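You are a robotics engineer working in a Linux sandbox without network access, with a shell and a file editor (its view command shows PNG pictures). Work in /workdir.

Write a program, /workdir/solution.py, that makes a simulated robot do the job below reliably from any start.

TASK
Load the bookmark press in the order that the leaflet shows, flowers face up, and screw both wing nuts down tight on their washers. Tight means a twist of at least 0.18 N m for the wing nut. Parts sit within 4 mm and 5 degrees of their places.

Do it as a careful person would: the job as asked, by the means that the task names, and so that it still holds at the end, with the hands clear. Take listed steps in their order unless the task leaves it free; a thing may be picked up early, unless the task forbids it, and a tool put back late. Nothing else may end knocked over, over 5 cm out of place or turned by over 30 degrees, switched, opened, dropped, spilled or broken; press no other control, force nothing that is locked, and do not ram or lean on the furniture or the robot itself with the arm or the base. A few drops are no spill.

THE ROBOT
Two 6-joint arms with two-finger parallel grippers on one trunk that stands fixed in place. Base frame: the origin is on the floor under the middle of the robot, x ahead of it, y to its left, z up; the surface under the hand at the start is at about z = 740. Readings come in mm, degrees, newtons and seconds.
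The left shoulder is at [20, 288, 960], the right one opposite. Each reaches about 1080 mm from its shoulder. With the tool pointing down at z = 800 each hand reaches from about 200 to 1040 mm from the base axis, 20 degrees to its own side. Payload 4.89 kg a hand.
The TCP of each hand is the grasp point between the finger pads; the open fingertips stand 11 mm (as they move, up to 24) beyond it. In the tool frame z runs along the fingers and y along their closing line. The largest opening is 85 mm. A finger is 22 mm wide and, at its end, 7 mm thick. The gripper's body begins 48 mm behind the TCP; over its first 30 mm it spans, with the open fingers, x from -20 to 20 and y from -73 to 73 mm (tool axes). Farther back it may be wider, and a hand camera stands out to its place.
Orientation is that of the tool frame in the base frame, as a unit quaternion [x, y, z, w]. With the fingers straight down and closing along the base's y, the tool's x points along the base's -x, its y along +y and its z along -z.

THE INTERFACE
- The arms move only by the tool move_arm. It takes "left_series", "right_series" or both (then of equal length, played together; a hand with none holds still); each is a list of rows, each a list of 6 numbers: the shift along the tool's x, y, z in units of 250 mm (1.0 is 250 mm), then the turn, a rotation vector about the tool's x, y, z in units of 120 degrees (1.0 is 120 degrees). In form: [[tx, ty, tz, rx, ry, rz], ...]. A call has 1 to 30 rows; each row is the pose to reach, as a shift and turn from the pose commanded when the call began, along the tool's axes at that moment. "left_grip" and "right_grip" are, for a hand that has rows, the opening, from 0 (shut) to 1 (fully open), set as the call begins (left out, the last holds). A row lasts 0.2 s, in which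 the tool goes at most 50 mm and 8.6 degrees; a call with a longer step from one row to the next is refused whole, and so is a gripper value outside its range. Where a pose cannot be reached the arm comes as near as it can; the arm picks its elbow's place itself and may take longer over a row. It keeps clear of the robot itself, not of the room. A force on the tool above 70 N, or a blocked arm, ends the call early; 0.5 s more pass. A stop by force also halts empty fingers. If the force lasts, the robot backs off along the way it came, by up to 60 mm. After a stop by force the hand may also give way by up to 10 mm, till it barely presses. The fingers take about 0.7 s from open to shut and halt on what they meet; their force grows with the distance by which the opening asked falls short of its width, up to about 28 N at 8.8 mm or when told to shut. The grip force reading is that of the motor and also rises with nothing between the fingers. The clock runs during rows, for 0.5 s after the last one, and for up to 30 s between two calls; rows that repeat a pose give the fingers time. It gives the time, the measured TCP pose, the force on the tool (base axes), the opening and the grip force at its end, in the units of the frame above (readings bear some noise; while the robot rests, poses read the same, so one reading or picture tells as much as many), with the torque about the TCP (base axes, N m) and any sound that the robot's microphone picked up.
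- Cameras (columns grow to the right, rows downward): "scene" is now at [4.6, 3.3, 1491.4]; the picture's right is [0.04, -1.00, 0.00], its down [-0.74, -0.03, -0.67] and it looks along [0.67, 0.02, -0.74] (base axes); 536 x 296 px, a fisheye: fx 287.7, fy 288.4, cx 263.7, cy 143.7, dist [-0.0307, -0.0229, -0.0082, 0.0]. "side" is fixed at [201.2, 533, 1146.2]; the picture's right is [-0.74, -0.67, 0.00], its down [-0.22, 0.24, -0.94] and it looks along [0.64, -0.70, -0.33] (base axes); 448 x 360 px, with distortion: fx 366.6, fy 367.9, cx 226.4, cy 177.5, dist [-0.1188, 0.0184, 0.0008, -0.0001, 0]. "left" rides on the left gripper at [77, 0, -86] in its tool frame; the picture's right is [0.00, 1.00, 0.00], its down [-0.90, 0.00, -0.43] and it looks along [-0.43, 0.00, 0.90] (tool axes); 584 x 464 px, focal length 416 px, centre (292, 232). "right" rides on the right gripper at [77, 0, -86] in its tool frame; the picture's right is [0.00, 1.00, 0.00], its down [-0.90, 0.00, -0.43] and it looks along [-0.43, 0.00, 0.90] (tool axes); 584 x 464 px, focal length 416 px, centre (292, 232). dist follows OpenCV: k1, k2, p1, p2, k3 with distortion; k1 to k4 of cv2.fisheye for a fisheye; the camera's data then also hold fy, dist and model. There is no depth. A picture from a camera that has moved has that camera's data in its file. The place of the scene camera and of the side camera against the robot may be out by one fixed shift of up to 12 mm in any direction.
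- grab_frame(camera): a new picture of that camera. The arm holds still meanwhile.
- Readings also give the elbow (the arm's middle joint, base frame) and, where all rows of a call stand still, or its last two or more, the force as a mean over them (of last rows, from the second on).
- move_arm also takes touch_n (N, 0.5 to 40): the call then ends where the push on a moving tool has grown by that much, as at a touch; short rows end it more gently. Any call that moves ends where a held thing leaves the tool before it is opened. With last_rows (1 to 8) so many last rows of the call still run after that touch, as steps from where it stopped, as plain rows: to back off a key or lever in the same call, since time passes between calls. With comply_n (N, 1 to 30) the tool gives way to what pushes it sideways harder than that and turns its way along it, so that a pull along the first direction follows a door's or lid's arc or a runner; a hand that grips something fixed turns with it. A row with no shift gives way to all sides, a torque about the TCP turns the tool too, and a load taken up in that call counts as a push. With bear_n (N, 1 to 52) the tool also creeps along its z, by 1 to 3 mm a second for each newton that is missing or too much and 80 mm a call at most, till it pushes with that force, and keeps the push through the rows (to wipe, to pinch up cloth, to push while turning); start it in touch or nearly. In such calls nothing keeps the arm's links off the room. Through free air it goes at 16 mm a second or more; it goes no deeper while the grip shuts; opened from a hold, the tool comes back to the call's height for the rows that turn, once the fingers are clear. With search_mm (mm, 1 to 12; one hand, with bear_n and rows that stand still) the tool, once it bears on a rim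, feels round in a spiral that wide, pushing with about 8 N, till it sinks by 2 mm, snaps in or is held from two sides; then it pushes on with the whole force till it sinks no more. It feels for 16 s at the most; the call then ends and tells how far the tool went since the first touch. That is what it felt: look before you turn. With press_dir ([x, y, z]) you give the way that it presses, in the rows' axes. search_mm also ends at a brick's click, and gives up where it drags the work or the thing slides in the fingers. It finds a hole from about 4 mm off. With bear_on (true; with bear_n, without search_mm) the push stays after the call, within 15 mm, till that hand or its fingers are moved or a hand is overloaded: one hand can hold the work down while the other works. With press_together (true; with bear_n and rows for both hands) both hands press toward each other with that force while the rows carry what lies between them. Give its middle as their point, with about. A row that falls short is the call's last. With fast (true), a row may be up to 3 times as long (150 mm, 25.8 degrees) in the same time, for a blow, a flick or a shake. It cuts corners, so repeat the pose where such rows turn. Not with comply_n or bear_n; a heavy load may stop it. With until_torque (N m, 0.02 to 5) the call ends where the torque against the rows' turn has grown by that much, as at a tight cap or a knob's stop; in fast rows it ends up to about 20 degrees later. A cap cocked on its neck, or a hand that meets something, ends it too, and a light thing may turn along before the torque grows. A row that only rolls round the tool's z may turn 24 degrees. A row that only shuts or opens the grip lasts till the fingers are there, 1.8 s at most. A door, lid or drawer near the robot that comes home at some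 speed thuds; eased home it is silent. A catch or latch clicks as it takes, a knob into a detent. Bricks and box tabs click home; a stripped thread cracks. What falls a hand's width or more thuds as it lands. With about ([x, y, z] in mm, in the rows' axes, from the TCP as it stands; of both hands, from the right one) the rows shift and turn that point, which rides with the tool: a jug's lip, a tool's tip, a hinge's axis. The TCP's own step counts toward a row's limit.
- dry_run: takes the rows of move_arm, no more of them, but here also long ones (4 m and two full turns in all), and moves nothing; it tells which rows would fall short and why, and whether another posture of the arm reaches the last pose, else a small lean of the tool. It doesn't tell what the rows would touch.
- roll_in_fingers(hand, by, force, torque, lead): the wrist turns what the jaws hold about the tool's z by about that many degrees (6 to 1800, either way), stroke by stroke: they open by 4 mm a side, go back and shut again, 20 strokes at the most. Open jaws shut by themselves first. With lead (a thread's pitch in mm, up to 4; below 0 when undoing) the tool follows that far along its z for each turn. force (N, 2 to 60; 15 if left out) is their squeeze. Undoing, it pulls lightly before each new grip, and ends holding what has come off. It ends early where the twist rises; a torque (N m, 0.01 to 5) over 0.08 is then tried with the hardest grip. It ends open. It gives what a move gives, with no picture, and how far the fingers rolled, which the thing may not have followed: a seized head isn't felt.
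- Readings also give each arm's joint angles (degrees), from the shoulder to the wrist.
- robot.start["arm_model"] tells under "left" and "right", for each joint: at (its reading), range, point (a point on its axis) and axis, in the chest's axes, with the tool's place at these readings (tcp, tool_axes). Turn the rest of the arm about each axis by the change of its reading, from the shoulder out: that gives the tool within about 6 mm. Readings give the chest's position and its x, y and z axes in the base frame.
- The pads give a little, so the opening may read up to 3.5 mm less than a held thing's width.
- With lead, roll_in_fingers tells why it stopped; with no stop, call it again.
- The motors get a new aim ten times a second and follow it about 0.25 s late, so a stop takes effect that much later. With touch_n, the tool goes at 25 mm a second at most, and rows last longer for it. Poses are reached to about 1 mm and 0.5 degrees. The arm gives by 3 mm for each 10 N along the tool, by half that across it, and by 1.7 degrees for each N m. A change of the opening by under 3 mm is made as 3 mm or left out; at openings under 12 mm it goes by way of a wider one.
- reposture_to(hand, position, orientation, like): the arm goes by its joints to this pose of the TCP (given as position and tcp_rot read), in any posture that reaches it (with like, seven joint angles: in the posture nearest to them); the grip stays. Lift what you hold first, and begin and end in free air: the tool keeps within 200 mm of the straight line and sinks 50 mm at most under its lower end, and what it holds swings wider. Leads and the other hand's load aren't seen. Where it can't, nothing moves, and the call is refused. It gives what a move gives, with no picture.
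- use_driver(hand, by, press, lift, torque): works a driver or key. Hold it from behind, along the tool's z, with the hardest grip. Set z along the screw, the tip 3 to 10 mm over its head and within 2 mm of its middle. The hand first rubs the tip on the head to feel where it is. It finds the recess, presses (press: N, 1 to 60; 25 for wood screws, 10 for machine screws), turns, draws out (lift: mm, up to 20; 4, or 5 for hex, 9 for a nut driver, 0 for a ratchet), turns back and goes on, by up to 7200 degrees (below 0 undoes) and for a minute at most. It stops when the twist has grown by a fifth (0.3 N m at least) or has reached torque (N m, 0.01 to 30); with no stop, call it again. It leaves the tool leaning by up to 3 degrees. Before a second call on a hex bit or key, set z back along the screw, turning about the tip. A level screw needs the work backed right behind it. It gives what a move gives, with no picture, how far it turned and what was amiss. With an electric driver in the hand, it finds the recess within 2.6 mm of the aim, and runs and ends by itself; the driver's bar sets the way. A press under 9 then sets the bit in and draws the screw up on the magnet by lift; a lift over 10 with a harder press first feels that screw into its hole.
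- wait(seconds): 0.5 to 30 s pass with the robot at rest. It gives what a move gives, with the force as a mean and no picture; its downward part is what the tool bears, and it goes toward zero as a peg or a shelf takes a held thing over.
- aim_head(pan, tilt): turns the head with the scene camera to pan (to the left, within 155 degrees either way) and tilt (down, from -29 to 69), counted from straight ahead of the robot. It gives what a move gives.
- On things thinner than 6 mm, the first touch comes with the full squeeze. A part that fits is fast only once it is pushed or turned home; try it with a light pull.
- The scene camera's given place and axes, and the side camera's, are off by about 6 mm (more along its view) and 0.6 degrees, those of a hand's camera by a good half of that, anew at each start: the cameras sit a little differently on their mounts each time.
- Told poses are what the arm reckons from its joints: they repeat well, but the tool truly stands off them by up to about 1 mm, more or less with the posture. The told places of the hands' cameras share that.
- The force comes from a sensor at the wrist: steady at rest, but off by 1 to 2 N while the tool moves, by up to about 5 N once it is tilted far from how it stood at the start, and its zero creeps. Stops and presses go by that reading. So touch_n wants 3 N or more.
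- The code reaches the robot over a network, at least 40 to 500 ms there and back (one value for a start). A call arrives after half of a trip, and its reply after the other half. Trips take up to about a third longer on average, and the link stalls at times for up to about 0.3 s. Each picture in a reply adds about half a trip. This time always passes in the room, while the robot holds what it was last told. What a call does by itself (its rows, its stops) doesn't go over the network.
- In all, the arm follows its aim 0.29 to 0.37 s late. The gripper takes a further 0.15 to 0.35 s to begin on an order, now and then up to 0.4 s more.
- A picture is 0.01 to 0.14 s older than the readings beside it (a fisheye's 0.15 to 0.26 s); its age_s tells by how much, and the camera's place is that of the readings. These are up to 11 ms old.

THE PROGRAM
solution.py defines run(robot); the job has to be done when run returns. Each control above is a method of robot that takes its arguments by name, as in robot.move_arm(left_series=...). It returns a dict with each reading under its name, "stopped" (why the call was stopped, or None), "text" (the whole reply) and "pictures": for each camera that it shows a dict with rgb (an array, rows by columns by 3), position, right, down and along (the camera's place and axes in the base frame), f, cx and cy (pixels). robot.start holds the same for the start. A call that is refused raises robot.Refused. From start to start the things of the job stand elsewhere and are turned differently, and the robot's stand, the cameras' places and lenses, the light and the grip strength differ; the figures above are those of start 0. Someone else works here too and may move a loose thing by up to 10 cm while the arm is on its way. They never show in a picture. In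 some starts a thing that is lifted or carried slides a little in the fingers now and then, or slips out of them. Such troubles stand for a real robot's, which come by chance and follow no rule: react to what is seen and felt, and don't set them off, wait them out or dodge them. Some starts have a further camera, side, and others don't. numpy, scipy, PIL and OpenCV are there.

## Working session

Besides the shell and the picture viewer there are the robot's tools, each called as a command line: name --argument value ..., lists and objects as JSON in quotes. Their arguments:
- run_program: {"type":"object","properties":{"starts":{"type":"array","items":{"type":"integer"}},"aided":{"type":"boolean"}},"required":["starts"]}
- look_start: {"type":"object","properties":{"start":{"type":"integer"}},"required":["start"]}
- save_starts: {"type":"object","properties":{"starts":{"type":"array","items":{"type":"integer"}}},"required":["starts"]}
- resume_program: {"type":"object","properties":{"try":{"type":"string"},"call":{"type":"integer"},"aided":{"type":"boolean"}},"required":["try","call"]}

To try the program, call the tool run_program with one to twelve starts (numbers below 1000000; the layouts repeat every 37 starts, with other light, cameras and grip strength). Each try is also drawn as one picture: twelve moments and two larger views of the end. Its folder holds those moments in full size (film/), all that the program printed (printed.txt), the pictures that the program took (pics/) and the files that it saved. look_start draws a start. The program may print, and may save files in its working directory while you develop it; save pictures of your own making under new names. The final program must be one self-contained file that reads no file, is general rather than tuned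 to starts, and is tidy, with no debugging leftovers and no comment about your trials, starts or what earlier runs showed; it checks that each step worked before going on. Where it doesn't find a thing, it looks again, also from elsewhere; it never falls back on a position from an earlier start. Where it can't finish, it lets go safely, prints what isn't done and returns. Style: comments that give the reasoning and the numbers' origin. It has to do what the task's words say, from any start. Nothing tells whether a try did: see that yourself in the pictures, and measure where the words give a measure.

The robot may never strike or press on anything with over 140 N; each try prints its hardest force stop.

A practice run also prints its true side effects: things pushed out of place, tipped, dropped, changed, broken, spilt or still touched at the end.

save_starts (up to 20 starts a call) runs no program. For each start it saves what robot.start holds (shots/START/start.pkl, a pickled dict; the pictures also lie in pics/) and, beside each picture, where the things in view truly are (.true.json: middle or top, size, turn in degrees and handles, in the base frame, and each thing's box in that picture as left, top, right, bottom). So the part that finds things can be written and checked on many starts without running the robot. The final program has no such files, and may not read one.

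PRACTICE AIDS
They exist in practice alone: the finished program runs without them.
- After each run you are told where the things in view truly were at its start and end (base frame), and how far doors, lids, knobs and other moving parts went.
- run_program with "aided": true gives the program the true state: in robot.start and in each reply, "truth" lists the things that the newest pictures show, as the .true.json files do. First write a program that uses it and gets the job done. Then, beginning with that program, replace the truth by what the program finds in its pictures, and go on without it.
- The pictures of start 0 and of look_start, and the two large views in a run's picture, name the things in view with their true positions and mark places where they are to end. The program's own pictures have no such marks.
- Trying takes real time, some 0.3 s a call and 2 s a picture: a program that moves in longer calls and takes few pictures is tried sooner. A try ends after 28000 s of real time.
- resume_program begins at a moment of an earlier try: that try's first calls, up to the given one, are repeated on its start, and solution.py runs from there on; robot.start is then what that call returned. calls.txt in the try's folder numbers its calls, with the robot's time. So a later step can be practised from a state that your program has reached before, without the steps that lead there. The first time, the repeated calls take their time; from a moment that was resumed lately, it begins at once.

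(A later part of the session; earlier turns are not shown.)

```bash
cd /workdir; cat src/b_vision.py
```

```text
# ---------------------------------------------------------------------------------------------
# Seeing
# ---------------------------------------------------------------------------------------------
# Colours as (log G, log R/G, log B/G) less the same of the table top. Taken so, they hold under
# any lamp and camera: the two ratios to about 0.03, the brightness to about 0.2.
COLOURS = {"table": (0, 0, 0), "shade": (-0.55, 0, 0), "rest": (-1.05, 0.33, -0.22),
           "white": (0.57, -0.07, 0.11), "pink": (0.14, 0.24, 0.22), "blue": (0.24, -0.36, 0.35),
           "green": (0.33, -0.28, -0.17), "card": (-0.21, 0.21, -0.25),
           "board": (0.14, 0.14, -0.22), "base": (-0.44, 0.28, -0.37),
           "washer": (-0.3, 0.23, -0.86), "nut": (-0.1, -0.08, 0.19), "dark": (-1.5, -0.08, 0.15)}
ALIKE = {"card": ("card", "board", "base"), "board": ("board", "card"), "base": ("base", "card"),
         "white": ("white", "nut")}    # what light and shade may turn a colour into
METAL = ("nut", "white", "dark")       # bare steel, as it mirrors the room
COLOUR_SPREAD = np.array([0.2, 0.05, 0.06], np.float32)
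WORK_AREA = np.array([[570.0, -680.0], [1130.0, 420.0]])    # the table as far as the hands reach
HUB_TOP, HUB_RADIUS, BORE_RADIUS = 9.0, 6.5, 3.2            # the wing nut's flat top
STUD_END_RADIUS = 2.1


class Thing:
    """A part where it was seen: place is [x, y, z, roll, pitch, yaw] of its underside's middle."""

    def __init__(self, kind, place, quality=1.0):
        self.kind, self.place, self.quality = kind, np.array(place, float), quality

    xy = property(lambda self: self.place[:2])
    z = property(lambda self: self.place[2])
    yaw = property(lambda self: self.place[5])
    top = property(lambda self: self.place[2] + SIZE[self.kind][2])

    def world(self, local):
        """Points that are given in the part's own frame."""
        return np.asarray(local, float) @ turn_of(self.place).T + self.place[:3]

    def corners(self, margin=0.0):
        length, width, height = SIZE[self.kind]
        half = np.array([length, width, 0]) / 2 + margin
        return self.world(box_corners(-half, half + [0, 0, height]))

    def distance(self, points):
        """Level distance of points from the part's outline; below 0 inside."""
        way = np.asarray(points)[..., :2] - self.xy
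        if self.kind in ("washer", "stud"):
            return np.linalg.norm(way, axis=-1) - SIZE[self.kind][0] / 2
        beyond = np.abs(way @ np.column_stack([unit(self.yaw), unit(self.yaw + 90)]))
        beyond = beyond - np.array(SIZE[self.kind][:2]) / 2
        return np.linalg.norm(np.maximum(beyond, 0), axis=-1) + np.minimum(beyond.max(-1), 0)

    def clearance(self, points):
        """How near these points come to the part, or to the space under it."""
        return np.hypot(np.maximum(self.distance(points), 0),
                        np.maximum(points[:, 2] - self.top, 0)).min()


def turn_of(place):
    return Rotation.from_euler("xyz", place[3:], degrees=True).as_matrix()


def grid(low, high, pitch):
    """Level grid of points, indexed [x, y]."""
    return np.stack(np.meshgrid(np.arange(low[0], high[0], pitch),
                                np.arange(low[1], high[1], pitch), indexing="ij"), -1)


def at_height(xy, z):
    xy = np.asarray(xy, float)
    return np.concatenate([xy, np.full(xy.shape[:-1] + (1,), z)], -1)


def box_corners(low, high):
    return np.array(list(itertools.product(*zip(low, high))), float)


def read_at(image, pixels, mode=cv2.INTER_LINEAR):
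    """The image's values at an array of pixels of any shape; 0 outside the picture."""
    pixels = np.clip(pixels, -9, 9999).astype(np.float32)
    rows = pixels if pixels.ndim == 3 else pixels.reshape(-1, 1, 2)
    return cv2.remap(image, rows, None, mode).reshape(pixels.shape[:-1] + image.shape[2:])


def tones_of(rgb):
    logs = np.log(cv2.GaussianBlur(rgb.astype(np.float32), (0, 0), 0.8) + 4)
    return np.dstack([logs[..., 1], logs[..., 0] - logs[..., 1], logs[..., 2] - logs[..., 1]])


class View:
    """A hand camera's picture, with the camera's place corrected by the hand's calibration."""

    def __init__(self, hand, picture):
        self.hand, self.rgb = hand, np.ascontiguousarray(picture["rgb"][..., :3])
        self.focal = picture["f"]
        self.centre = np.array([picture["cx"], picture["cy"]]) - 0.5
        self.table, self.tcp = hand.table, hand.position.copy()
        # The camera's axes come with one more digit than the tool's quaternion.
        told = np.column_stack([picture["right"], picture["down"], picture["along"]])
        self.tool_axes = Rotation.from_matrix(told).as_matrix() @ CAMERA_AXES.T
        self.mount(hand.mount_error)
        self.clear = np.ones(self.rgb.shape[:2], np.uint8)    # pixels that the fingers don't hide
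        half, tip = hand.gap / 2, tip_length(hand.gap)
        pad = box_corners((-12, half - 1, tip - 40), (12, half + 8.5, tip + 1))
        link = box_corners((-16, half + 1, tip - 62), (16, half + 22, tip - 30))
        knuckle = box_corners((-20, half + 5, tip - 75), (20, half + 45, tip - 55))
        for side in (1, -1):
            self.hide(self.tcp + np.vstack([pad, link, knuckle]) * [1, side, 1] @ self.tool_axes.T)
        self._classify()

    def mount(self, error):
        nominal = self.tool_axes @ CAMERA_AXES
        self.position = self.tcp + self.tool_axes @ CAMERA_AT + nominal @ error[:3]
        self.axes = nominal @ Rotation.from_rotvec(error[3:], degrees=True).as_matrix()

    def anew(self):
        """The same view, with what has been learnt since about the camera and the table."""
        self.table = self.hand.table
        self.mount(self.hand.mount_error)
        return self

    def project(self, points):
        local = (np.asarray(points) - self.position) @ self.axes
        return local[..., :2] / np.maximum(local[..., 2:], 1.0) * self.focal + self.centre

    def on_plane(self, pixels, z):
        """Where the rays of these pixels meet the level plane at height z."""
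        flat = (np.asarray(pixels, float) - self.centre) / self.focal
        rays = np.concatenate([flat, np.ones_like(flat[..., :1])], -1) @ self.axes.T
        return self.position + rays * (z - self.position[2]) / np.minimum(rays[..., 2:], -0.05)

    def hide(self, points):
        """Count the pixels behind the hull of these points as unseen."""
        pixels = np.clip(self.project(points), -5000, 5000).astype(np.int32)
        cv2.fillConvexPoly(self.clear, cv2.convexHull(pixels), 0)

    def sees(self, points):
        return read_at(self.clear, self.project(points), cv2.INTER_NEAREST) > 0

    def _classify(self):
        """Take the colours against the table's, and name each pixel after the nearest."""
        tones = tones_of(self.rgb)
        spots = at_height(grid(*WORK_AREA, 4), self.table)
        samples = read_at(tones, self.project(spots))[self.sees(spots)]
        colour = self.hand.table_colour
        if colour is None:
            # The first view is of the table's middle, where the commonest hue is its own.
            count, *edges = np.histogram2d(samples[:, 1], samples[:, 2], 100, [[-1, 1]] * 2)
            best = np.unravel_index(ndimage.gaussian_filter(count, 1).argmax(), count.shape)
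            colour = np.array([0, edges[0][best[0]] + 0.01, edges[1][best[1]] + 0.01])
        for _ in range(2):
            alike = samples[np.abs(samples[:, 1:] - colour[1:]).max(1) < 0.04]
            if len(alike) > 100:
                colour = np.array([np.percentile(alike[:, 0], 60), *np.median(alike[:, 1:], 0)])
        if self.hand.table_colour is None:
            self.hand.table_colour = colour
        # The exposure changes by up to a quarter between pictures; more than that is shade.
        colour[0] = np.clip(colour[0], *(self.hand.table_colour[0] + np.array([-0.25, 0.25])))
        self.tones = tones - colour.astype(np.float32)
        scaled = self.tones / COLOUR_SPREAD
        centres = np.array(list(COLOURS.values()), np.float32) / COLOUR_SPREAD
        self.labels = ((centres ** 2).sum(1) - 2 * scaled @ centres.T).argmin(-1).astype(np.uint8)
        # Edges are sought in hue above all, as shade has none of its own.
        linear = cv2.GaussianBlur(self.rgb.astype(np.float32), (0, 0), 0.7)
        linear /= np.exp(colour[0] + np.array([colour[1], 0, colour[2]])).astype(np.float32)
        self.contrast = np.dstack([linear.mean(2) * 0.7, (linear[..., 0] - linear[..., 1]) * 2,
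                                   (linear[..., 2] - linear[..., 1]) * 2])

    def shows(self, points, *names):
        """Whether each point is in sight and has one of these colours."""
        labels = read_at(self.labels, self.project(points), cv2.INTER_NEAREST)
        return np.isin(labels, [list(COLOURS).index(name) for name in names]) & self.sees(points)

    def tone(self, points):
        return read_at(self.tones, self.project(points))

    def ground(self, z, pitch):
        """A grid at height z over the part of the work area that is in the picture."""
        rows, columns = self.clear.shape
        corners = self.on_plane(box_corners((0, 0), (columns, rows)), z)[:, :2]
        low = np.clip(corners.min(0), WORK_AREA[0], WORK_AREA[1] - 10)
        return at_height(grid(low, np.clip(corners.max(0), low + 10, WORK_AREA[1]), pitch), z)


# An outline gives, for an eye in the part's own frame, a list of edges: (points, tangents).
def line_edge(start, end, count):
    start, end = np.array(start, float), np.array(end, float)
    return np.linspace(start, end, count), np.tile(end - start, (count, 1))


def ring_edge(middle, radius, count, angles=(0, 360)):
    angles = np.radians(np.linspace(*angles, count, endpoint=False))
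    spokes = np.column_stack([np.cos(angles), np.sin(angles), np.zeros(count)])
    return np.array(middle) + radius * spokes, np.cross([0, 0, 1], spokes)


def slab_outline(kind, count=6, stack=0.0):
    """The first so many of: two long sides, two short sides, two holes. A side that faces the eye
    ends at its lower edge, or at that of the stack under it. Wood has its edges rounded off."""
    thickness, bevel = SIZE[kind][2], {"base": 0.35, "board": 0.25}.get(kind, 0.1)

    def outline(eye):
        x, y = LENGTH / 2 - bevel, WIDTH / 2 - bevel
        edges = []
        for sign in (1, -1):
            z = bevel - stack if sign * eye[1] > y else thickness - bevel
            edges.append(line_edge((4 - x, sign * y, z), (x - 4, sign * y, z), 44))
        for sign in (1, -1):
            z = bevel - stack if sign * eye[0] > x else thickness - bevel
            edges.append(line_edge((sign * x, 4 - y, z), (sign * x, y - 4, z), 20))
        for sign in (1, -1):
            edges.append(ring_edge((sign * STUD_SPAN, 0, thickness), HOLE_RADIUS, 20))
        return edges[:count]
    return outline


def washer_outline(_eye):
    """The rim of the top face, which is rounded off by 0.3 mm; the side is too dark to tell."""
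    return [ring_edge((0, 0, SIZE["washer"][2]), SIZE["washer"][0] / 2 - 0.3, 48)]


def held_washer_outline(eye):
    """Against a lit background a washer shows its whole silhouette, and its 8 mm bore."""
    radius, top, near = SIZE["washer"][0] / 2 - 0.2, SIZE["washer"][2], heading(eye)
    return [ring_edge((0, 0, top - 0.3), radius, 16, (near + 125, near + 240)),
            ring_edge((0, 0, 0.4), radius, 16, (near - 55, near + 60)),
            ring_edge((0, 0, top), 4.2, 24)]


def nut_outline(_eye):
    """The hub's top with its bore, and the flanks of the flat tops of the two wings."""
    height = SIZE["nut"][2]
    wings = [line_edge((11.5 * end, 1.4 * side, height), (16 * end, 1.4 * side, height), 5)
             for end in (1, -1) for side in (1, -1)]
    return [ring_edge((0, 0, HUB_TOP), BORE_RADIUS, 24), ring_edge((0, 0, HUB_TOP), HUB_RADIUS, 24),
            tuple(np.vstack(part) for part in zip(*wings))]


def stud_outline(eye):
    """A stud from above: the outer and the inner edge of the chamfer at its end. On the eye's side
    the outer edge runs into the shank."""
    away = heading(eye) + 180
    return [ring_edge((0, 0, STUD_TOP - 1), SIZE["stud"][0] / 2, 28, (away - 115, away + 115)),
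            ring_edge((0, 0, STUD_TOP), STUD_END_RADIUS, 20)]


def flanks_outline(lowest):
    """A stud from aside: its two flanks from this height up, and its flat end."""
    def outline(eye):
        feet = [SIZE["stud"][0] / 2 * unit(heading(eye) + side) for side in (90, -90)]
        return [*(line_edge((*foot, lowest), (*foot, STUD_TOP - 2), 16) for foot in feet),
                ring_edge((0, 0, STUD_TOP), STUD_END_RADIUS, 20)]
    return outline


def fit_outline(view, outline, place, free, reaches):
    """Shift and turn an outline (the numbers of place that are listed in free) onto the edges in
    the picture, sought within fewer and fewer pixels. Returns the place, and for each of the
    outline's edges the share that is in sight and the share of that which was found."""
    place, free = np.array(place, float), list(free)

    def pixels_of(points, values):
        place[free] = values
        return view.project(points @ turn_of(place).T + place[:3])

    for reach in reaches:
        edges = outline(turn_of(place).T @ (view.position - place[:3]))
        points, tangents = (np.vstack(part) for part in zip(*edges))
        start = place[free]
        pixels = pixels_of(points, start)
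        normals = (pixels_of(points + 0.01 * tangents, start) - pixels) @ [[0, 1], [-1, 0]]
        normals /= np.linalg.norm(normals, axis=1, keepdims=True) + 1e-9
        steps = np.arange(-reach - 1, reach + 1.1, 0.5)
        lines = pixels[:, None] + normals[:, None] * steps[:, None]
        seen = read_at(view.clear, lines, cv2.INTER_NEAREST).all(1)
        profile = read_at(view.contrast, lines, cv2.INTER_CUBIC)
        slope = np.linalg.norm(profile[:, 2:] - profile[:, :-2], axis=2)
        best, each = slope[:, 1:-1].argmax(1) + 1, np.arange(len(points))
        before, peak, after = (slope[each, best + k] for k in (-1, 0, 1))
        # The grain of a picture makes slopes of up to 0.03.
        found = seen & (peak >= np.maximum(before, after)) & (peak > 0.035)
        shift = steps[best + 1] + 0.25 * (before - after) / (before - 2 * peak + after - 1e-9)

        def misses(values):
            return ((pixels_of(points, values) - pixels) * normals).sum(1) - shift

        if found.sum() < 3 * len(free):
            found[:] = False
            break
        # The weak pull toward the start settles whatever the visible edges leave open.
        place[free] = least_squares(
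            lambda values: np.append(misses(values)[found], 0.03 * (values - start)), start,
            loss="cauchy", f_scale=max(0.4, reach / 5), max_nfev=15).x
        found &= np.abs(misses(place[free])) < 1.0
    cuts = np.cumsum([len(edge[0]) for edge in edges])[:-1]
    seen = np.array([part.mean() for part in np.split(seen, cuts)])
    found = np.array([part.mean() for part in np.split(found, cuts)])
    return place, seen, found / np.maximum(seen, 1e-6)


def peaks(score, least, apart):
    """Indices of the local maxima of at least this score, best first."""
    spots = np.argwhere((score >= least) & (score == ndimage.maximum_filter(score, apart)))
    return sorted(map(tuple, spots), key=lambda spot: -score[spot])


def distinct(things, apart):
    """Of things that were seen at one place, the best."""
    kept = []
    for thing in sorted(things, key=lambda thing: -thing.quality):
        if all(np.linalg.norm(thing.xy - other.xy) > apart for other in kept):
            kept.append(thing)
    return kept


def face_of(view, slab):
    """The kind that a slab's top face looks like, and whether it bears flowers or carving."""
    local = grid((-84, -24), (85, 25), 3)
    points = slab.world(at_height(local, SIZE[slab.kind][2]))
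    x, y = np.abs(local[..., 0]), np.abs(local[..., 1])
    tones, seen = view.tone(points) / COLOUR_SPREAD, view.sees(points)
    margin, middle = seen & (y > 17), seen & (x < 50) & (y < 10)
    if min(margin.sum(), middle.sum()) < 40:
        return None, False
    tone = np.median(tones[margin], 0)
    share = (np.linalg.norm(tones[middle] - tone, axis=1) > 2.2).mean()
    adorned = share > 0.2
    # Card and board are much alike in colour, but only the board is carved.
    names = [name for name in COLOURS if name not in (("card", "base") if adorned else ("board",))]
    return min(names, key=lambda name: np.linalg.norm(tone - COLOURS[name] / COLOUR_SPREAD)), adorned


def holes_show(view, slab):
    """Whether a hole is in sight, and all those in sight are dark against the slab."""
    verdicts = []
    for x in (STUD_SPAN, -STUD_SPAN):
        inner, outer = (slab.world(ring_edge((x, 0, SIZE[slab.kind][2]), radius, 12)[0])
                        for radius in (1.5, 8))
        if view.sees(outer).all():
            darker = np.median(view.tone(outer)[:, 0]) - view.tone(inner)[:, 0].mean()
            verdicts.append(darker > 0.4 and view.shows(outer, *ALIKE.get(slab.kind, [slab.kind])).mean() > 0.8)
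    return bool(verdicts) and all(verdicts)


def studs_show(view, slab):
    """Whether bare metal stands out of this slab at both holes."""
    for x in (STUD_SPAN, -STUD_SPAN):
        height = min(view.table + STUD_TOP - slab.top, 20)
        shank = slab.world(line_edge((x, 0, 0), (x, 0, height), 9)[0] + [0, 0, SIZE[slab.kind][2]])
        if not view.sees(shank).all():
            return False
        if view.shows(shank, "nut", "white", "table", "shade", "washer").mean() < 0.5:
            return False
    return True


@functools.cache
def slab_kernel(angle, pitch):
    """Weights for a slab's colour: wanted just inside its outline, unwanted just outside. The
    two ends count as much as the two long sides."""
    local = grid((-102, -102), (103, 103), pitch) @ np.array([unit(angle), unit(angle + 90)]).T
    beyond = np.abs(local) - [LENGTH / 2, WIDTH / 2]
    kernel = 0
    for across, along in ((0, 1), (1, 0)):
        for low, high, weight in ((-9, -1, 0.5), (2, 9, -0.5)):
            band = (low < beyond[..., across]) & (beyond[..., across] < high) & (beyond[..., along] < 0)
            kernel = kernel + band * weight / band.sum()
    return kernel.astype(np.float32)


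def guess_slabs(view, kind, underside):
    """Rough places at this height where a patch of a slab's colour and size shows."""
    thickness, pitch = SIZE[kind][2], 3.0
    ground = view.ground(underside + thickness, pitch)
    mask = view.shows(ground, kind).astype(np.float32)
    if mask.sum() * pitch ** 2 < 0.1 * LENGTH * WIDTH:
        return []
    mask = np.maximum(mask, 0.7 * view.shows(ground, *ALIKE.get(kind, ())), dtype=np.float32)
    angles = range(-90, 90, 4)
    scores = [cv2.filter2D(mask, -1, slab_kernel(angle, pitch), borderType=cv2.BORDER_CONSTANT)
              for angle in angles]
    return [[*ground[spot][:2], underside, 0, 0, angles[np.argmax([score[spot] for score in scores])]]
            for spot in peaks(np.max(scores, 0), 0.35, 15)[:8]]


def fit_slabs(view, kind, guesses, stack=0.0):
    """The level slabs that show near these places. Their size in the picture tells their height."""
    things = []
    for guess in guesses:
        per_mm = view.focal / np.linalg.norm(guess[:3] - view.position)
        place, seen, found = fit_outline(view, slab_outline(kind, 4, stack), guess, (0, 1, 2, 5),
                                         (6 * per_mm, 3 * per_mm, 3, 2))
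        slab, in_sight = Thing(kind, place, (seen * found).mean() + 0.1 * per_mm), seen > 0.3
        if (in_sight[:2].all() and in_sight[2:].any() and found[in_sight].min() > 0.4
                and abs(slab.z - guess[2]) < 25 and face_of(view, slab)[0] == kind):
            things.append(slab)
    return distinct(things, 30)


def ring_score(image, pitch, rings):
    """Sum of the image's means over rings (inner radius, outer radius, weight) about each pixel."""
    radius = np.linalg.norm(grid((-16, -16), (16.1, 16.1), pitch), axis=-1)
    masks = [((radius >= inner) & (radius < outer), weight) for inner, outer, weight in rings]
    kernel = sum(mask * weight / mask.sum() for mask, weight in masks)
    return cv2.filter2D(image.astype(np.float32), -1, kernel.astype(np.float32))


def find_washers(view, underside):
    """Washers: a ring of brass around a darker bore."""
    ground = view.ground(underside + SIZE["washer"][2], 1.0)
    tone = view.tone(ground)
    # Glints bleach the brass in places, so its lack of blue counts by degrees.
    brass = np.clip((-tone[..., 2] - 0.35) / 0.3, 0, 1) * view.sees(ground)
    bore = ring_score(tone[..., 0], 1.0, [(0, 2.5, -1), (5.5, 9, 1)])
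    things = []
    for spot in peaks(ring_score(brass, 1.0, [(4.5, 10, 1), (13, 16, -1)]), 0.35, 15)[:8]:
        per_mm = view.focal / np.linalg.norm(ground[spot] - view.position)
        place, seen, found = fit_outline(view, washer_outline, [*ground[spot][:2], underside, 0, 0, 0],
                                         (0, 1), (3 * per_mm, 3, 2))
        middle = np.clip(np.rint(place[:2] - ground[0, 0, :2]), 0, np.array(bore.shape) - 1)
        if seen[0] > 0.5 and found[0] > 0.6 and bore[tuple(middle.astype(int))] > 0.25:
            things.append(Thing("washer", place, seen[0] * found[0] + 0.1 * per_mm))
    return distinct(things, 12)


def wing_heading(view, place):
    """The heading at which the two wing tops stand out most from what lies beside them."""
    angles = np.arange(-90, 90, 3)
    along = np.concatenate([np.arange(11.5, 16.5), -np.arange(11.5, 16.5)])[:, None]

    def shine(aside):
        spots = np.array([place[:2] + along * unit(a) + aside * unit(a + 90) for a in angles])
        tone = view.tone(at_height(spots, place[2] + SIZE["nut"][2]))
        return (tone[..., 0] + 2 * tone[..., 2]).mean(1)

    score = shine(0) - (shine(3.5) + shine(-3.5)) / 2
    return angles[score.argmax()], score.max()


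def find_nuts(view, underside):
    """Wing nuts: a ring of bare metal, bluer than the table, around a dark bore."""
    ground = view.ground(underside + HUB_TOP, 1.0)
    tone = view.tone(ground)
    metal = view.shows(ground, "nut", "white")
    bright = ring_score(tone[..., 0], 1.0, [(0, 2.5, -1), (4, 6, 1)])
    alone = ring_score(metal, 1.0, [(4, 6, 1), (10, 16, -1)])
    things = []
    for spot in peaks(np.minimum(bright, 0.5) * alone * (bright > 0.2), 0.09, 11)[:8]:
        per_mm = view.focal / np.linalg.norm(ground[spot] - view.position)
        place = np.array([*ground[spot][:2], underside, 0, 0, 0])
        place[5], wings = wing_heading(view, place)
        place, seen, found = fit_outline(view, nut_outline, place, (0, 1, 5),
                                         (max(1.5, 1.2 * per_mm), 1.5))
        if wings > 0.2 and seen.min() > 0.45 and found.min() > 0.4 and found.mean() > 0.6:
            things.append(Thing("nut", place, (seen * found).mean() + 0.1 * per_mm))
    return distinct(things, 12)


def find_loose(view, kind):
    """The parts of a kind that lie about, on the table or on the rests."""
    if kind in ("washer", "nut"):
        return (find_washers if kind == "washer" else find_nuts)(view, view.table)
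    guesses = guess_slabs(view, kind, view.table + (REST_TOP if kind in SHEETS else 0))
    return [slab for slab in fit_slabs(view, kind, guesses) if holes_show(view, slab)]


def find_stud(view, stud, within):
    """Where the end of a stud is that the camera looks down on, sought this far from where it is
    thought to be; None if it doesn't show."""
    shifts = at_height(grid((-within, -within), (within + 0.1, within + 0.1), 0.2), 0).reshape(-1, 1, 3)

    def values(image, radius, z):
        return read_at(image, view.project(stud.world(ring_edge((0, 0, z), radius, 32)[0]) + shifts))

    # The hole far below looks just as wide as the stud's end, but it is black and the chamfer isn't.
    lit = np.clip((values(view.tones, 2.6, STUD_TOP - 0.5)[..., 0] + 1.3) / 0.5, 0, 1)
    score = 0
    for radius, z in ((SIZE["stud"][0] / 2, STUD_TOP - 1), (STUD_END_RADIUS, STUD_TOP)):
        step = values(view.contrast, radius + 0.3, z) - values(view.contrast, radius - 0.3, z)
        # The root lets a faint edge all round count for more than a strong piece of one.
        score += (np.sqrt(np.linalg.norm(step, axis=-1)) * (2 * lit - 1)).mean(1)
    start = stud.place + np.append(shifts[score.argmax(), 0], [0, 0, 0])
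    place, _, found = fit_outline(view, stud_outline, start, (0, 1), (1.5, 1.5))
    debug("stud", (start - stud.place)[:2], (place - stud.place)[:2], found, round(score.max(), 2))
    return place[:2] if found.max() > 0.55 else None


def find_hub(view, nut):
    """Where the hub of a nut is that the camera looks down on, sought within 5 mm of where it is
    thought to be; None if it doesn't show. The stud's end may fill its bore."""
    ground = at_height(nut.xy + grid((-16, -16), (16.1, 16.1), 0.5), nut.z + HUB_TOP)
    metal = view.shows(ground, *METAL)
    score = ring_score(metal, 0.5, [(3.7, 6, 1), (8.5, 10.5, -1)])[22:-22, 22:-22]
    start = ground[22:, 22:][np.unravel_index(score.argmax(), score.shape)]
    place, _, found = fit_outline(view, lambda _eye: [ring_edge((0, 0, 0), HUB_RADIUS, 40)],
                                  [*start, 0, 0, 0], (0, 1, 2), (3, 2))
    debug("hub", start[:2] - nut.xy, place[:3] - [*nut.xy, nut.z + HUB_TOP], found, round(score.max(), 2))
    return place[:2] if score.max() > 0.4 and found[0] > 0.5 else None


def nut_height(view, nut):
    """How far above this place a nut stands on its stud, from a view at a slant."""
    def metal(radius, height):
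        ring = nut.world(ring_edge((0, 0, HUB_TOP + height), radius, 48)[0])
        return view.shows(ring, *METAL).mean()

    return max(np.arange(-3, 10, 0.5), key=lambda height: metal(HUB_RADIUS - 0.7, height)
               - metal(HUB_RADIUS + 0.7, height))


def refit(view, thing, free, within, outline=None):
    """The part as the view shows it, sought this far from where it should be; None if its edges
    don't show there. Only the numbers of its place that are listed in free may change."""
    outline = (outline or {"washer": washer_outline, "nut": nut_outline}.get(thing.kind)
               or slab_outline(thing.kind))
    per_mm = view.focal / np.linalg.norm(thing.place[:3] - view.position)
    for reach in (1.5, within):
        place, seen, found = fit_outline(view, outline, thing.place, free,
                                         (reach * per_mm, reach * per_mm / 2.5 + 1, 3, 2))
        found = found[seen > 0.25]
        debug("refit", thing.kind, reach, place - thing.place, seen, found)
        # A slab that has slid along its length still shows two of its edges where they were.
        if len(found) and found.mean() > 0.6 and (found > 0.35).sum() >= min(3, len(found)):
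            return Thing(thing.kind, place)
    return None
```

```bash
cd /workdir; cat src/c_calibrate.py src/c_leaflet.py src/d_bench.py src/e_plan.py
```

```text
def match_patch(template, view, middle, reach, pitch):
    """The pixel at which a view shows the middle of this top view of a patch, or None."""
    half = (len(template) - 1) / 2 * pitch + reach
    area = at_height(middle[:2] + grid((-half, -half), (half + 0.01, half + 0.01), pitch), middle[2])
    match = cv2.matchTemplate(read_at(view.rgb, view.project(area), cv2.INTER_CUBIC), template,
                              cv2.TM_CCOEFF_NORMED)
    i, j = np.unravel_index(match.argmax(), match.shape)
    if match[i, j] < 0.9 or min(i, j) == 0 or max(i, j) == len(match) - 1:
        return None
    between = [0.5 * (a - c) / (a - 2 * b + c) for a, b, c in (match[i - 1:i + 2, j],
                                                                 match[i, j - 1:j + 2])]
    return view.project(middle + [*((np.array([i, j]) + between) * pitch - reach), 0])


def fit_mount(views, blotter):
    """The camera's mounting error that makes all views agree on where the blotter's three flowers
    are, and what misfit is left, in pixels. The first view is the pattern for the others."""
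    pitch, error = 0.4, views[0].hand.mount_error
    flowers = at_height([blotter.xy + along * unit(blotter.yaw) for along in (-36, 0, 36)],
                        blotter.z + SIZE[blotter.kind][2])
    patch = at_height(grid((-16, -16), (16.01, 16.01), pitch), 0)
    for reach in (14, 4):
        sightings = []
        for number, flower in enumerate(flowers):
            template = read_at(views[0].rgb, views[0].project(flower + patch), cv2.INTER_CUBIC)
            pixels = [(view, match_patch(template, view, flower, reach, pitch)) for view in views]
            sightings += [(view, number, pixel) for view, pixel in pixels if pixel is not None]

        def misses(values):
            for view in views:
                view.mount(values[:6])
            flowers[:, :2] = values[6:].reshape(-1, 2)
            return np.concatenate([view.project(flowers[number]) - pixel
                                   for view, number, pixel in sightings])

        if any(sum(seen is view for seen, _, _ in sightings) < 2 for view in views):
            return error, np.inf
        values = least_squares(misses, np.append(error, flowers[:, :2])).x
        error, misfit = values[:6], misses(values).std()
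    return error, misfit


# The leaflet's inks, taken like COLOURS but against its paper. Each step's drawing shows the new
# part in full colour above the earlier ones, which are faded.
INKS = {"card": (-0.75, 0.33, -0.52), "pink": (-0.5, 0.33, 0.05), "blue": (-0.45, -0.24, 0.15),
        "green": (-0.35, -0.15, -0.38), "faded wood": (-0.35, 0.14, -0.22), "paper": (0, 0, 0),
        "line": (-0.8, 0, 0)}


def drawing_rows(tones):
    """The rows of five evenly spaced drawings, from the top down, as pixels (row, column)."""
    ink = cv2.morphologyEx(tones[..., 0], cv2.MORPH_BLACKHAT, np.ones((61, 61))) > 0.2
    # Drop lines and lettering, and fill in the pale layers. A drawing is some 60 x 30 pixels.
    ink = cv2.morphologyEx(ink.astype(np.float32), cv2.MORPH_OPEN, np.ones((5, 9)))
    ink = cv2.morphologyEx(ink, cv2.MORPH_CLOSE, np.ones((13, 1)))
    spots = np.reshape(peaks(cv2.GaussianBlur(ink, (0, 0), 17, sigmaY=10), 0.35, (41, 61)), (-1, 2))
    rows = []
    for first in sorted(spots, key=lambda spot: spot[0]):
        row = [first]
        while len(beside := spots[(np.abs(spots - row[-1] - [0, 70]) < [18, 24]).all(1)]):
            row.append(beside[0])
        if len(row) == 5:
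            rows.append(row)
    return rows


def read_leaflet(rgb):
    """The order of the layers, from an upright picture of the leaflet; None if it isn't legible.
    The first two rows show the base, the eight sheets and the top board."""
    tones = tones_of(rgb)
    rows = drawing_rows(tones)
    if len(rows) != 2:
        return None
    shares = []
    for row, column in (rows[0] + rows[1])[1:9]:
        cell = tones[max(row - 26, 0):row + 10, max(column - 28, 0):column + 28].reshape(-1, 1, 3)
        cell = cell - np.median(cell[cell[..., 0] >= np.percentile(cell[..., 0], 85)], 0)
        nearest = np.linalg.norm((cell - list(INKS.values())) * [0.5, 1, 1], axis=-1).argmin(1)
        shares.append(np.bincount(nearest, minlength=len(INKS)) / len(nearest))
    order = ["white"] * len(shares)    # the one sheet that is drawn without ink
    for kind in ["card"] * 4 + ["pink", "blue", "green"]:
        left = np.array(shares)[:, list(INKS).index(kind)] * np.equal(order, "white")
        if left.max() < 0.05:
            return None
        order[left.argmax()] = kind
    return ["base", *order, "board"]


# ---------------------------------------------------------------------------------------------
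# What is known of the table
# ---------------------------------------------------------------------------------------------
class Press(Thing):
    """The base, with what has been put on it so far. Its two ends are called 1 and -1."""

    def __init__(self):
        super().__init__("base", np.zeros(6))
        self.layers = ["base"]
        self.fittings = {1: [], -1: []}    # "washer", "nut" and at last "tight", for either stud

    top = property(lambda self: self.z + sum(SIZE[kind][2] for kind in self.layers))

    def refit(self, view, free, within):
        """The top layer as a view from above shows its long sides; the ends may be hidden."""
        kind = self.layers[-1]
        layer = Thing(kind, [*self.xy, self.top - SIZE[kind][2], 0, 0, self.yaw])
        return refit(view, layer, free, within, slab_outline(kind, 2))

    def stud(self, end):
        return Thing("stud", [*(self.xy + end * STUD_SPAN * unit(self.yaw)), self.z, 0, 0, 0])

    def nut(self, end, above=0.0):
        """A nut on this end's stud, so far above its washer."""
        return Thing("nut", [*self.stud(end).xy, self.top + SIZE["washer"][2] + above, 0, 0, 0])

    def near_end(self, hand):
        return min((1, -1), key=lambda end: hand.distance(self.stud(end).xy))

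    def inward(self, end):
        """The tool's yaw that has the camera over this end's stud and the TCP over the middle."""
        return heading(-end * unit(self.yaw))

    def seen_at(self, xy, yaw, table):
        """Take over a sighting, so that the two ends keep their names."""
        self.place = np.array([*xy, table, 0, 0, self.yaw + half_turn(yaw - self.yaw)])

    def find_in(self, view, layers):
        """The last of these layers, if the view shows it with the studs through it."""
        *lower, kind = layers
        stack = sum(SIZE[layer][2] for layer in lower)
        underside = view.table + stack
        guesses = guess_slabs(view, kind, underside) + [[*self.xy, underside, 0, 0, self.yaw]]
        return next((slab for slab in fit_slabs(view, kind, guesses, stack)
                     if abs(slab.z - underside) < 10 and studs_show(view, slab)), None)

    def shows_on(self, view, end):
        """What a view from above shows on the stud at this end."""
        nut = self.nut(end)
        brass = view.tone(nut.world(ring_edge((0, 0, 0), 9.5, 36)[0]))[:, 2]
        metal = view.shows(nut.world(ring_edge((0, 0, HUB_TOP + 3), 5, 36)[0]), *METAL)
        debug("on stud", np.percentile(brass, [25, 50, 75]), metal.mean())
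        return ["washer"] * bool(np.median(brass) < -0.55) + ["nut"] * bool(metal.mean() > 0.5)


class Bench:
    """The loose parts, the press, the rests, and where nothing else takes up the table."""
    PITCH = 3.0

    def __init__(self):
        self.loose, self.rests, self.press = [], [], Press()
        self.cells = grid(*WORK_AREA, self.PITCH)
        self.free = np.zeros(self.cells.shape[:2], bool)

    def map_table(self, views, movable=()):
        free = np.any([view.shows(at_height(self.cells, view.table), "table", "shade")
                       for view in views], 0)
        for thing in movable:
            # In the views a part's top and its shadow lie beside its outline.
            free |= thing.distance(self.cells) < 10 + 0.4 * (thing.top - thing.z)
        # The floor can have the table's colour, but the table's wooden rim parts the two.
        patches = ndimage.label(ndimage.binary_opening(free, iterations=2))[0]
        self.free = patches == np.bincount(patches[patches > 0]).argmax()

    def take_stock(self, views):
        """Find everything anew. Returns whether the press was seen."""
        press = self.press
        # After a mishap the last layer may not have stayed on.
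        for layers in [press.layers] + [press.layers[:-1]] * (len(press.layers) > 1):
            tops = [top for view in views if (top := press.find_in(view, layers))]
            if tops:
                top = max(tops, key=lambda top: top.quality)
                press.layers = layers
                press.seen_at(top.xy, top.yaw, views[0].table)
                break
        else:
            return False
        self.loose = []
        for kind in SHEETS + ("board",) + SMALL:
            things = [thing for view in views for thing in find_loose(view, kind)]
            self.loose += [thing for thing in distinct(things, 12 if kind in SMALL else 45)
                           if press.distance(thing.xy) > 6]
        if not self.rests:
            self.rests = [Thing("rest", [*sheet.xy, press.z, 0, 0, sheet.yaw])
                          for sheet in self.all(*SHEETS)]
        self.map_table(views, self.loose + [press])
        return True

    def all(self, *kinds):
        return [thing for thing in self.loose if thing.kind in kinds]

    def room(self, things):
        """For each cell, how far off the nearest of these things is, or anything not of the kit."""
        free = self.free.copy()
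        for thing in list(things) + self.rests:
            free &= thing.distance(self.cells) > 0
        return ndimage.distance_transform_edt(np.pad(free, 1))[1:-1, 1:-1] * self.PITCH

    def relief(self, carried):
        """For each cell, the height of what stands within 10 mm. What isn't of the kit is taken
        to be as tall as the studs."""
        press = self.press
        things = self.rests + self.loose + [press, press.stud(1), press.stud(-1)] * (carried != "base")
        heights, strange = np.full(self.free.shape, press.z), ~self.free
        for thing in things:
            near = thing.distance(self.cells) < 10
            heights[near] = np.maximum(heights[near], thing.top)
            strange &= ~near
        strange = ndimage.binary_dilation(ndimage.binary_opening(strange, iterations=2), iterations=3)
        return np.where(strange, press.z + STUD_TOP, heights)

    def at_cells(self, values, xy):
        return read_at(values.astype(np.float32), ((xy - WORK_AREA[0]) / self.PITCH)[..., ::-1])

    def in_the_way(self, pose, opening, of, margin=3.0):
        """What the gripper would come nearer than this to, at a pose for the part named."""
        things = self.loose + (self.rests if of.kind in SMALL else [])
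        if of is not self.press:
            things = things + [self.press, self.press.stud(1), self.press.stud(-1)]
        points = pose[:3] + skin(opening) @ axes_of(pose).T
        return [thing for thing in things if thing is not of and thing.distance(pose[:2]) < 200
                and thing.clearance(points) < margin]


# ---------------------------------------------------------------------------------------------
# Planning grips and places
# ---------------------------------------------------------------------------------------------
# What a small part needs between itself and the press to be gripped. A nut's wings dictate how the
# gripper stands, so its wide side may face the press.
BERTH = {"washer": 16.0, "nut": 38.0}


def tool_yaws(yaw):
    """The one or two tool yaws along this line that the last joint reaches, the smaller first."""
    yaws = half_turn(yaw) + np.array([0, 180, -180])
    return yaws[np.abs(yaws) <= 140]


def edge_pose(xy, z, yaw, lean, gap):
    """The pose, leant away from the camera's side, that has the fingertips' lowest edge here."""
    pose = make_pose(xy, z, yaw, lean * unit(yaw))
    pose[:3] -= axes_of(pose) @ [FINGER_WIDTH / 2, 0, tip_length(gap)]
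    return pose


def settle_height(hand, thing):
    """A picture tells a part's height to a millimetre or two; what it can lie on tells the rest."""
    supports = hand.table + np.array([0, REST_TOP] if thing.kind in SHEETS else [0])
    thing.place[2] = supports[np.abs(supports - thing.z).argmin()]


def on_rest(hand, thing):
    return abs(thing.z - hand.table - REST_TOP) < 2


class Grip:
    """A way to take a part by its middle. A rough grip only serves to bring a small part to a
    better place: it may lean, and it leaves it to the pads to turn a nut's wings into line."""

    def __init__(self, hand, thing, yaw, lean=0.0, rough=False):
        self.hand, self.thing, self.yaw, self.lean, self.rough = hand, thing, yaw, lean, rough
        self.widest = SIZE[thing.kind][0] if rough else GRIP_WIDTH[thing.kind]
        self.opening = round(self.widest + 12)

    def pose(self):
        hand, thing, yaw = self.hand, self.thing, self.yaw
        if not self.rough and thing.kind != "washer":
            yaw += half_turn(thing.yaw - yaw)
        # The fingertips go as low as they can on the thin parts, but stay off what these lie on.
        tips = {"washer": 1.2, "nut": 1.2, "board": 4.0, "base": 7.0}.get(thing.kind, 0.8)
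        if on_rest(hand, thing):
            tips = REST_BAR_TOP + 0.5 - REST_TOP
        short = np.interp(self.lean, [0, 15], [FINGER_WIDTH / 2, 5])
        return edge_pose(thing.xy - short * unit(yaw), thing.z + tips, yaw, self.lean,
                         GRIP_WIDTH[thing.kind])


def find_grip(bench, thing, hands, rough=False):
    """The plainest grip that is in reach and has room, or None."""
    grips = []
    for hand in sorted(hands, key=lambda hand: hand.distance(thing.xy)):
        if rough or thing.kind == "washer":
            yaws = heading(hand.outward(thing.xy)) + np.array(sorted(range(-90, 91, 15), key=abs))
        else:
            yaws = tool_yaws(thing.yaw)
        grips += [Grip(hand, thing, yaw, lean, rough) for yaw in yaws
                  for lean in (range(0, 33, 4) if rough else [0])]
    grips = [grip for grip in grips if grip.hand.reaches(grip.pose())]
    ways = sorted(itertools.product(grips, (10, 3)), key=lambda way: (way[0].lean, -way[1]))
    return next((grip for grip, margin in ways
                 if not bench.in_the_way(grip.pose(), grip.opening, thing, margin)), None)


def nearest(hands, thing):
    return min(hands, key=lambda hand: hand.distance(thing.xy))


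def raked(slab, hands):
    """The places, 10 mm apart, that a slab passes when it is drawn broadside into reach."""
    hand, way = nearest(hands, slab), [slab]
    while hand.distance(way[-1].xy) > hand.span:
        if len(way) > 20:
            raise Trouble(f"the {slab.kind} can't be drawn into reach")
        way.append(Thing(slab.kind, shifted(way[-1].place, -10 * unit(half_turn(slab.yaw + 90)))))
    return way


def footprint(xy, yaw):
    """Points all over a slab's outline, for an array of places."""
    local = grid((-LENGTH / 2, -WIDTH / 2), (LENGTH, WIDTH), 1)[:177:16, :55:27].reshape(-1, 2)
    return np.asarray(xy)[..., None, :] + local @ np.array([unit(yaw), unit(yaw + 90)])


def well_sited(bench, hands):
    """Whether both hands can load the press, each can work its own stud from its own side, and
    the top board can be drawn into reach with room left for a finger."""
    press = bench.press
    return (all(hand.distance(press.xy) < hand.span for hand in hands)
            and abs(half_turn(press.yaw - 90)) < 30
            and all(raked(board, hands)[-1].distance(footprint(press.xy, press.yaw)).min() > 28
                    for board in bench.all("board")))


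def choose_site(bench, hands):
    """A place for the press where it is well sited and leaves room to draw the top board into
    reach, and the small parts that have to give way to it; as few of these as can be."""
    press = bench.press
    fixed = [thing for thing in bench.loose if thing.kind not in SMALL]
    room = bench.room(fixed)
    spots = bench.cells[::2, ::2].reshape(-1, 2)
    spots = spots[np.all([hand.distance(spots) < hand.span - 8 for hand in hands], 0)]
    boards = [raked(board, hands)[-1] for board in bench.all("board")]
    best = None
    for yaw in range(70, 111, 10):
        points = footprint(spots, yaw)
        spare = bench.at_cells(room, points).min(-1)
        for board in boards:
            spare = np.minimum(spare, board.distance(points).min(-1) - 35)
        cost = (np.linalg.norm(spots - press.xy, axis=1) / 200 + abs(yaw - 90) / 50
                + np.maximum(25 - spare, 0) / 6 + 100 * (spare < 8))
        for thing in bench.all(*SMALL):
            cost += thing.distance(points).min(-1) < BERTH[thing.kind]
        if best is None or cost.min() < best[0]:
            best = cost.min(), Thing("base", [*spots[cost.argmin()], press.z, 0, 0, yaw])
    if best[0] >= 100:
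        raise Trouble("there is no room for the press within both hands' reach")
    site = best[1]
    return site, [thing for thing in bench.all(*SMALL)
                  if thing.distance(footprint(site.xy, site.yaw)).min() < BERTH[thing.kind]]


def choose_spot(bench, grip, hands, keep_off):
    """Where to put a small part down: in both hands' reach, with room all round, near by."""
    thing = grip.thing
    room = bench.room([other for other in bench.loose if other is not thing])
    # The press is tall, so it wants a wider berth than the flat things.
    for other in [bench.press, *keep_off]:
        room = np.minimum(room, other.distance(bench.cells) - 25)
    score = np.minimum(room, 36) - np.linalg.norm(bench.cells - thing.xy, axis=-1) / 50
    score[np.any([hand.distance(bench.cells) > hand.span - 10 for hand in hands], 0)] = -np.inf
    for index in np.argsort(-score, axis=None)[:600:3]:
        spot = bench.cells.reshape(-1, 2)[index]
        pose = shifted(grip.pose(), spot - thing.xy)
        if room.flat[index] > 14 and not bench.in_the_way(pose, grip.opening, thing, 6):
            return spot
    raise Trouble(f"there is no room to put the {thing.kind} down")
```

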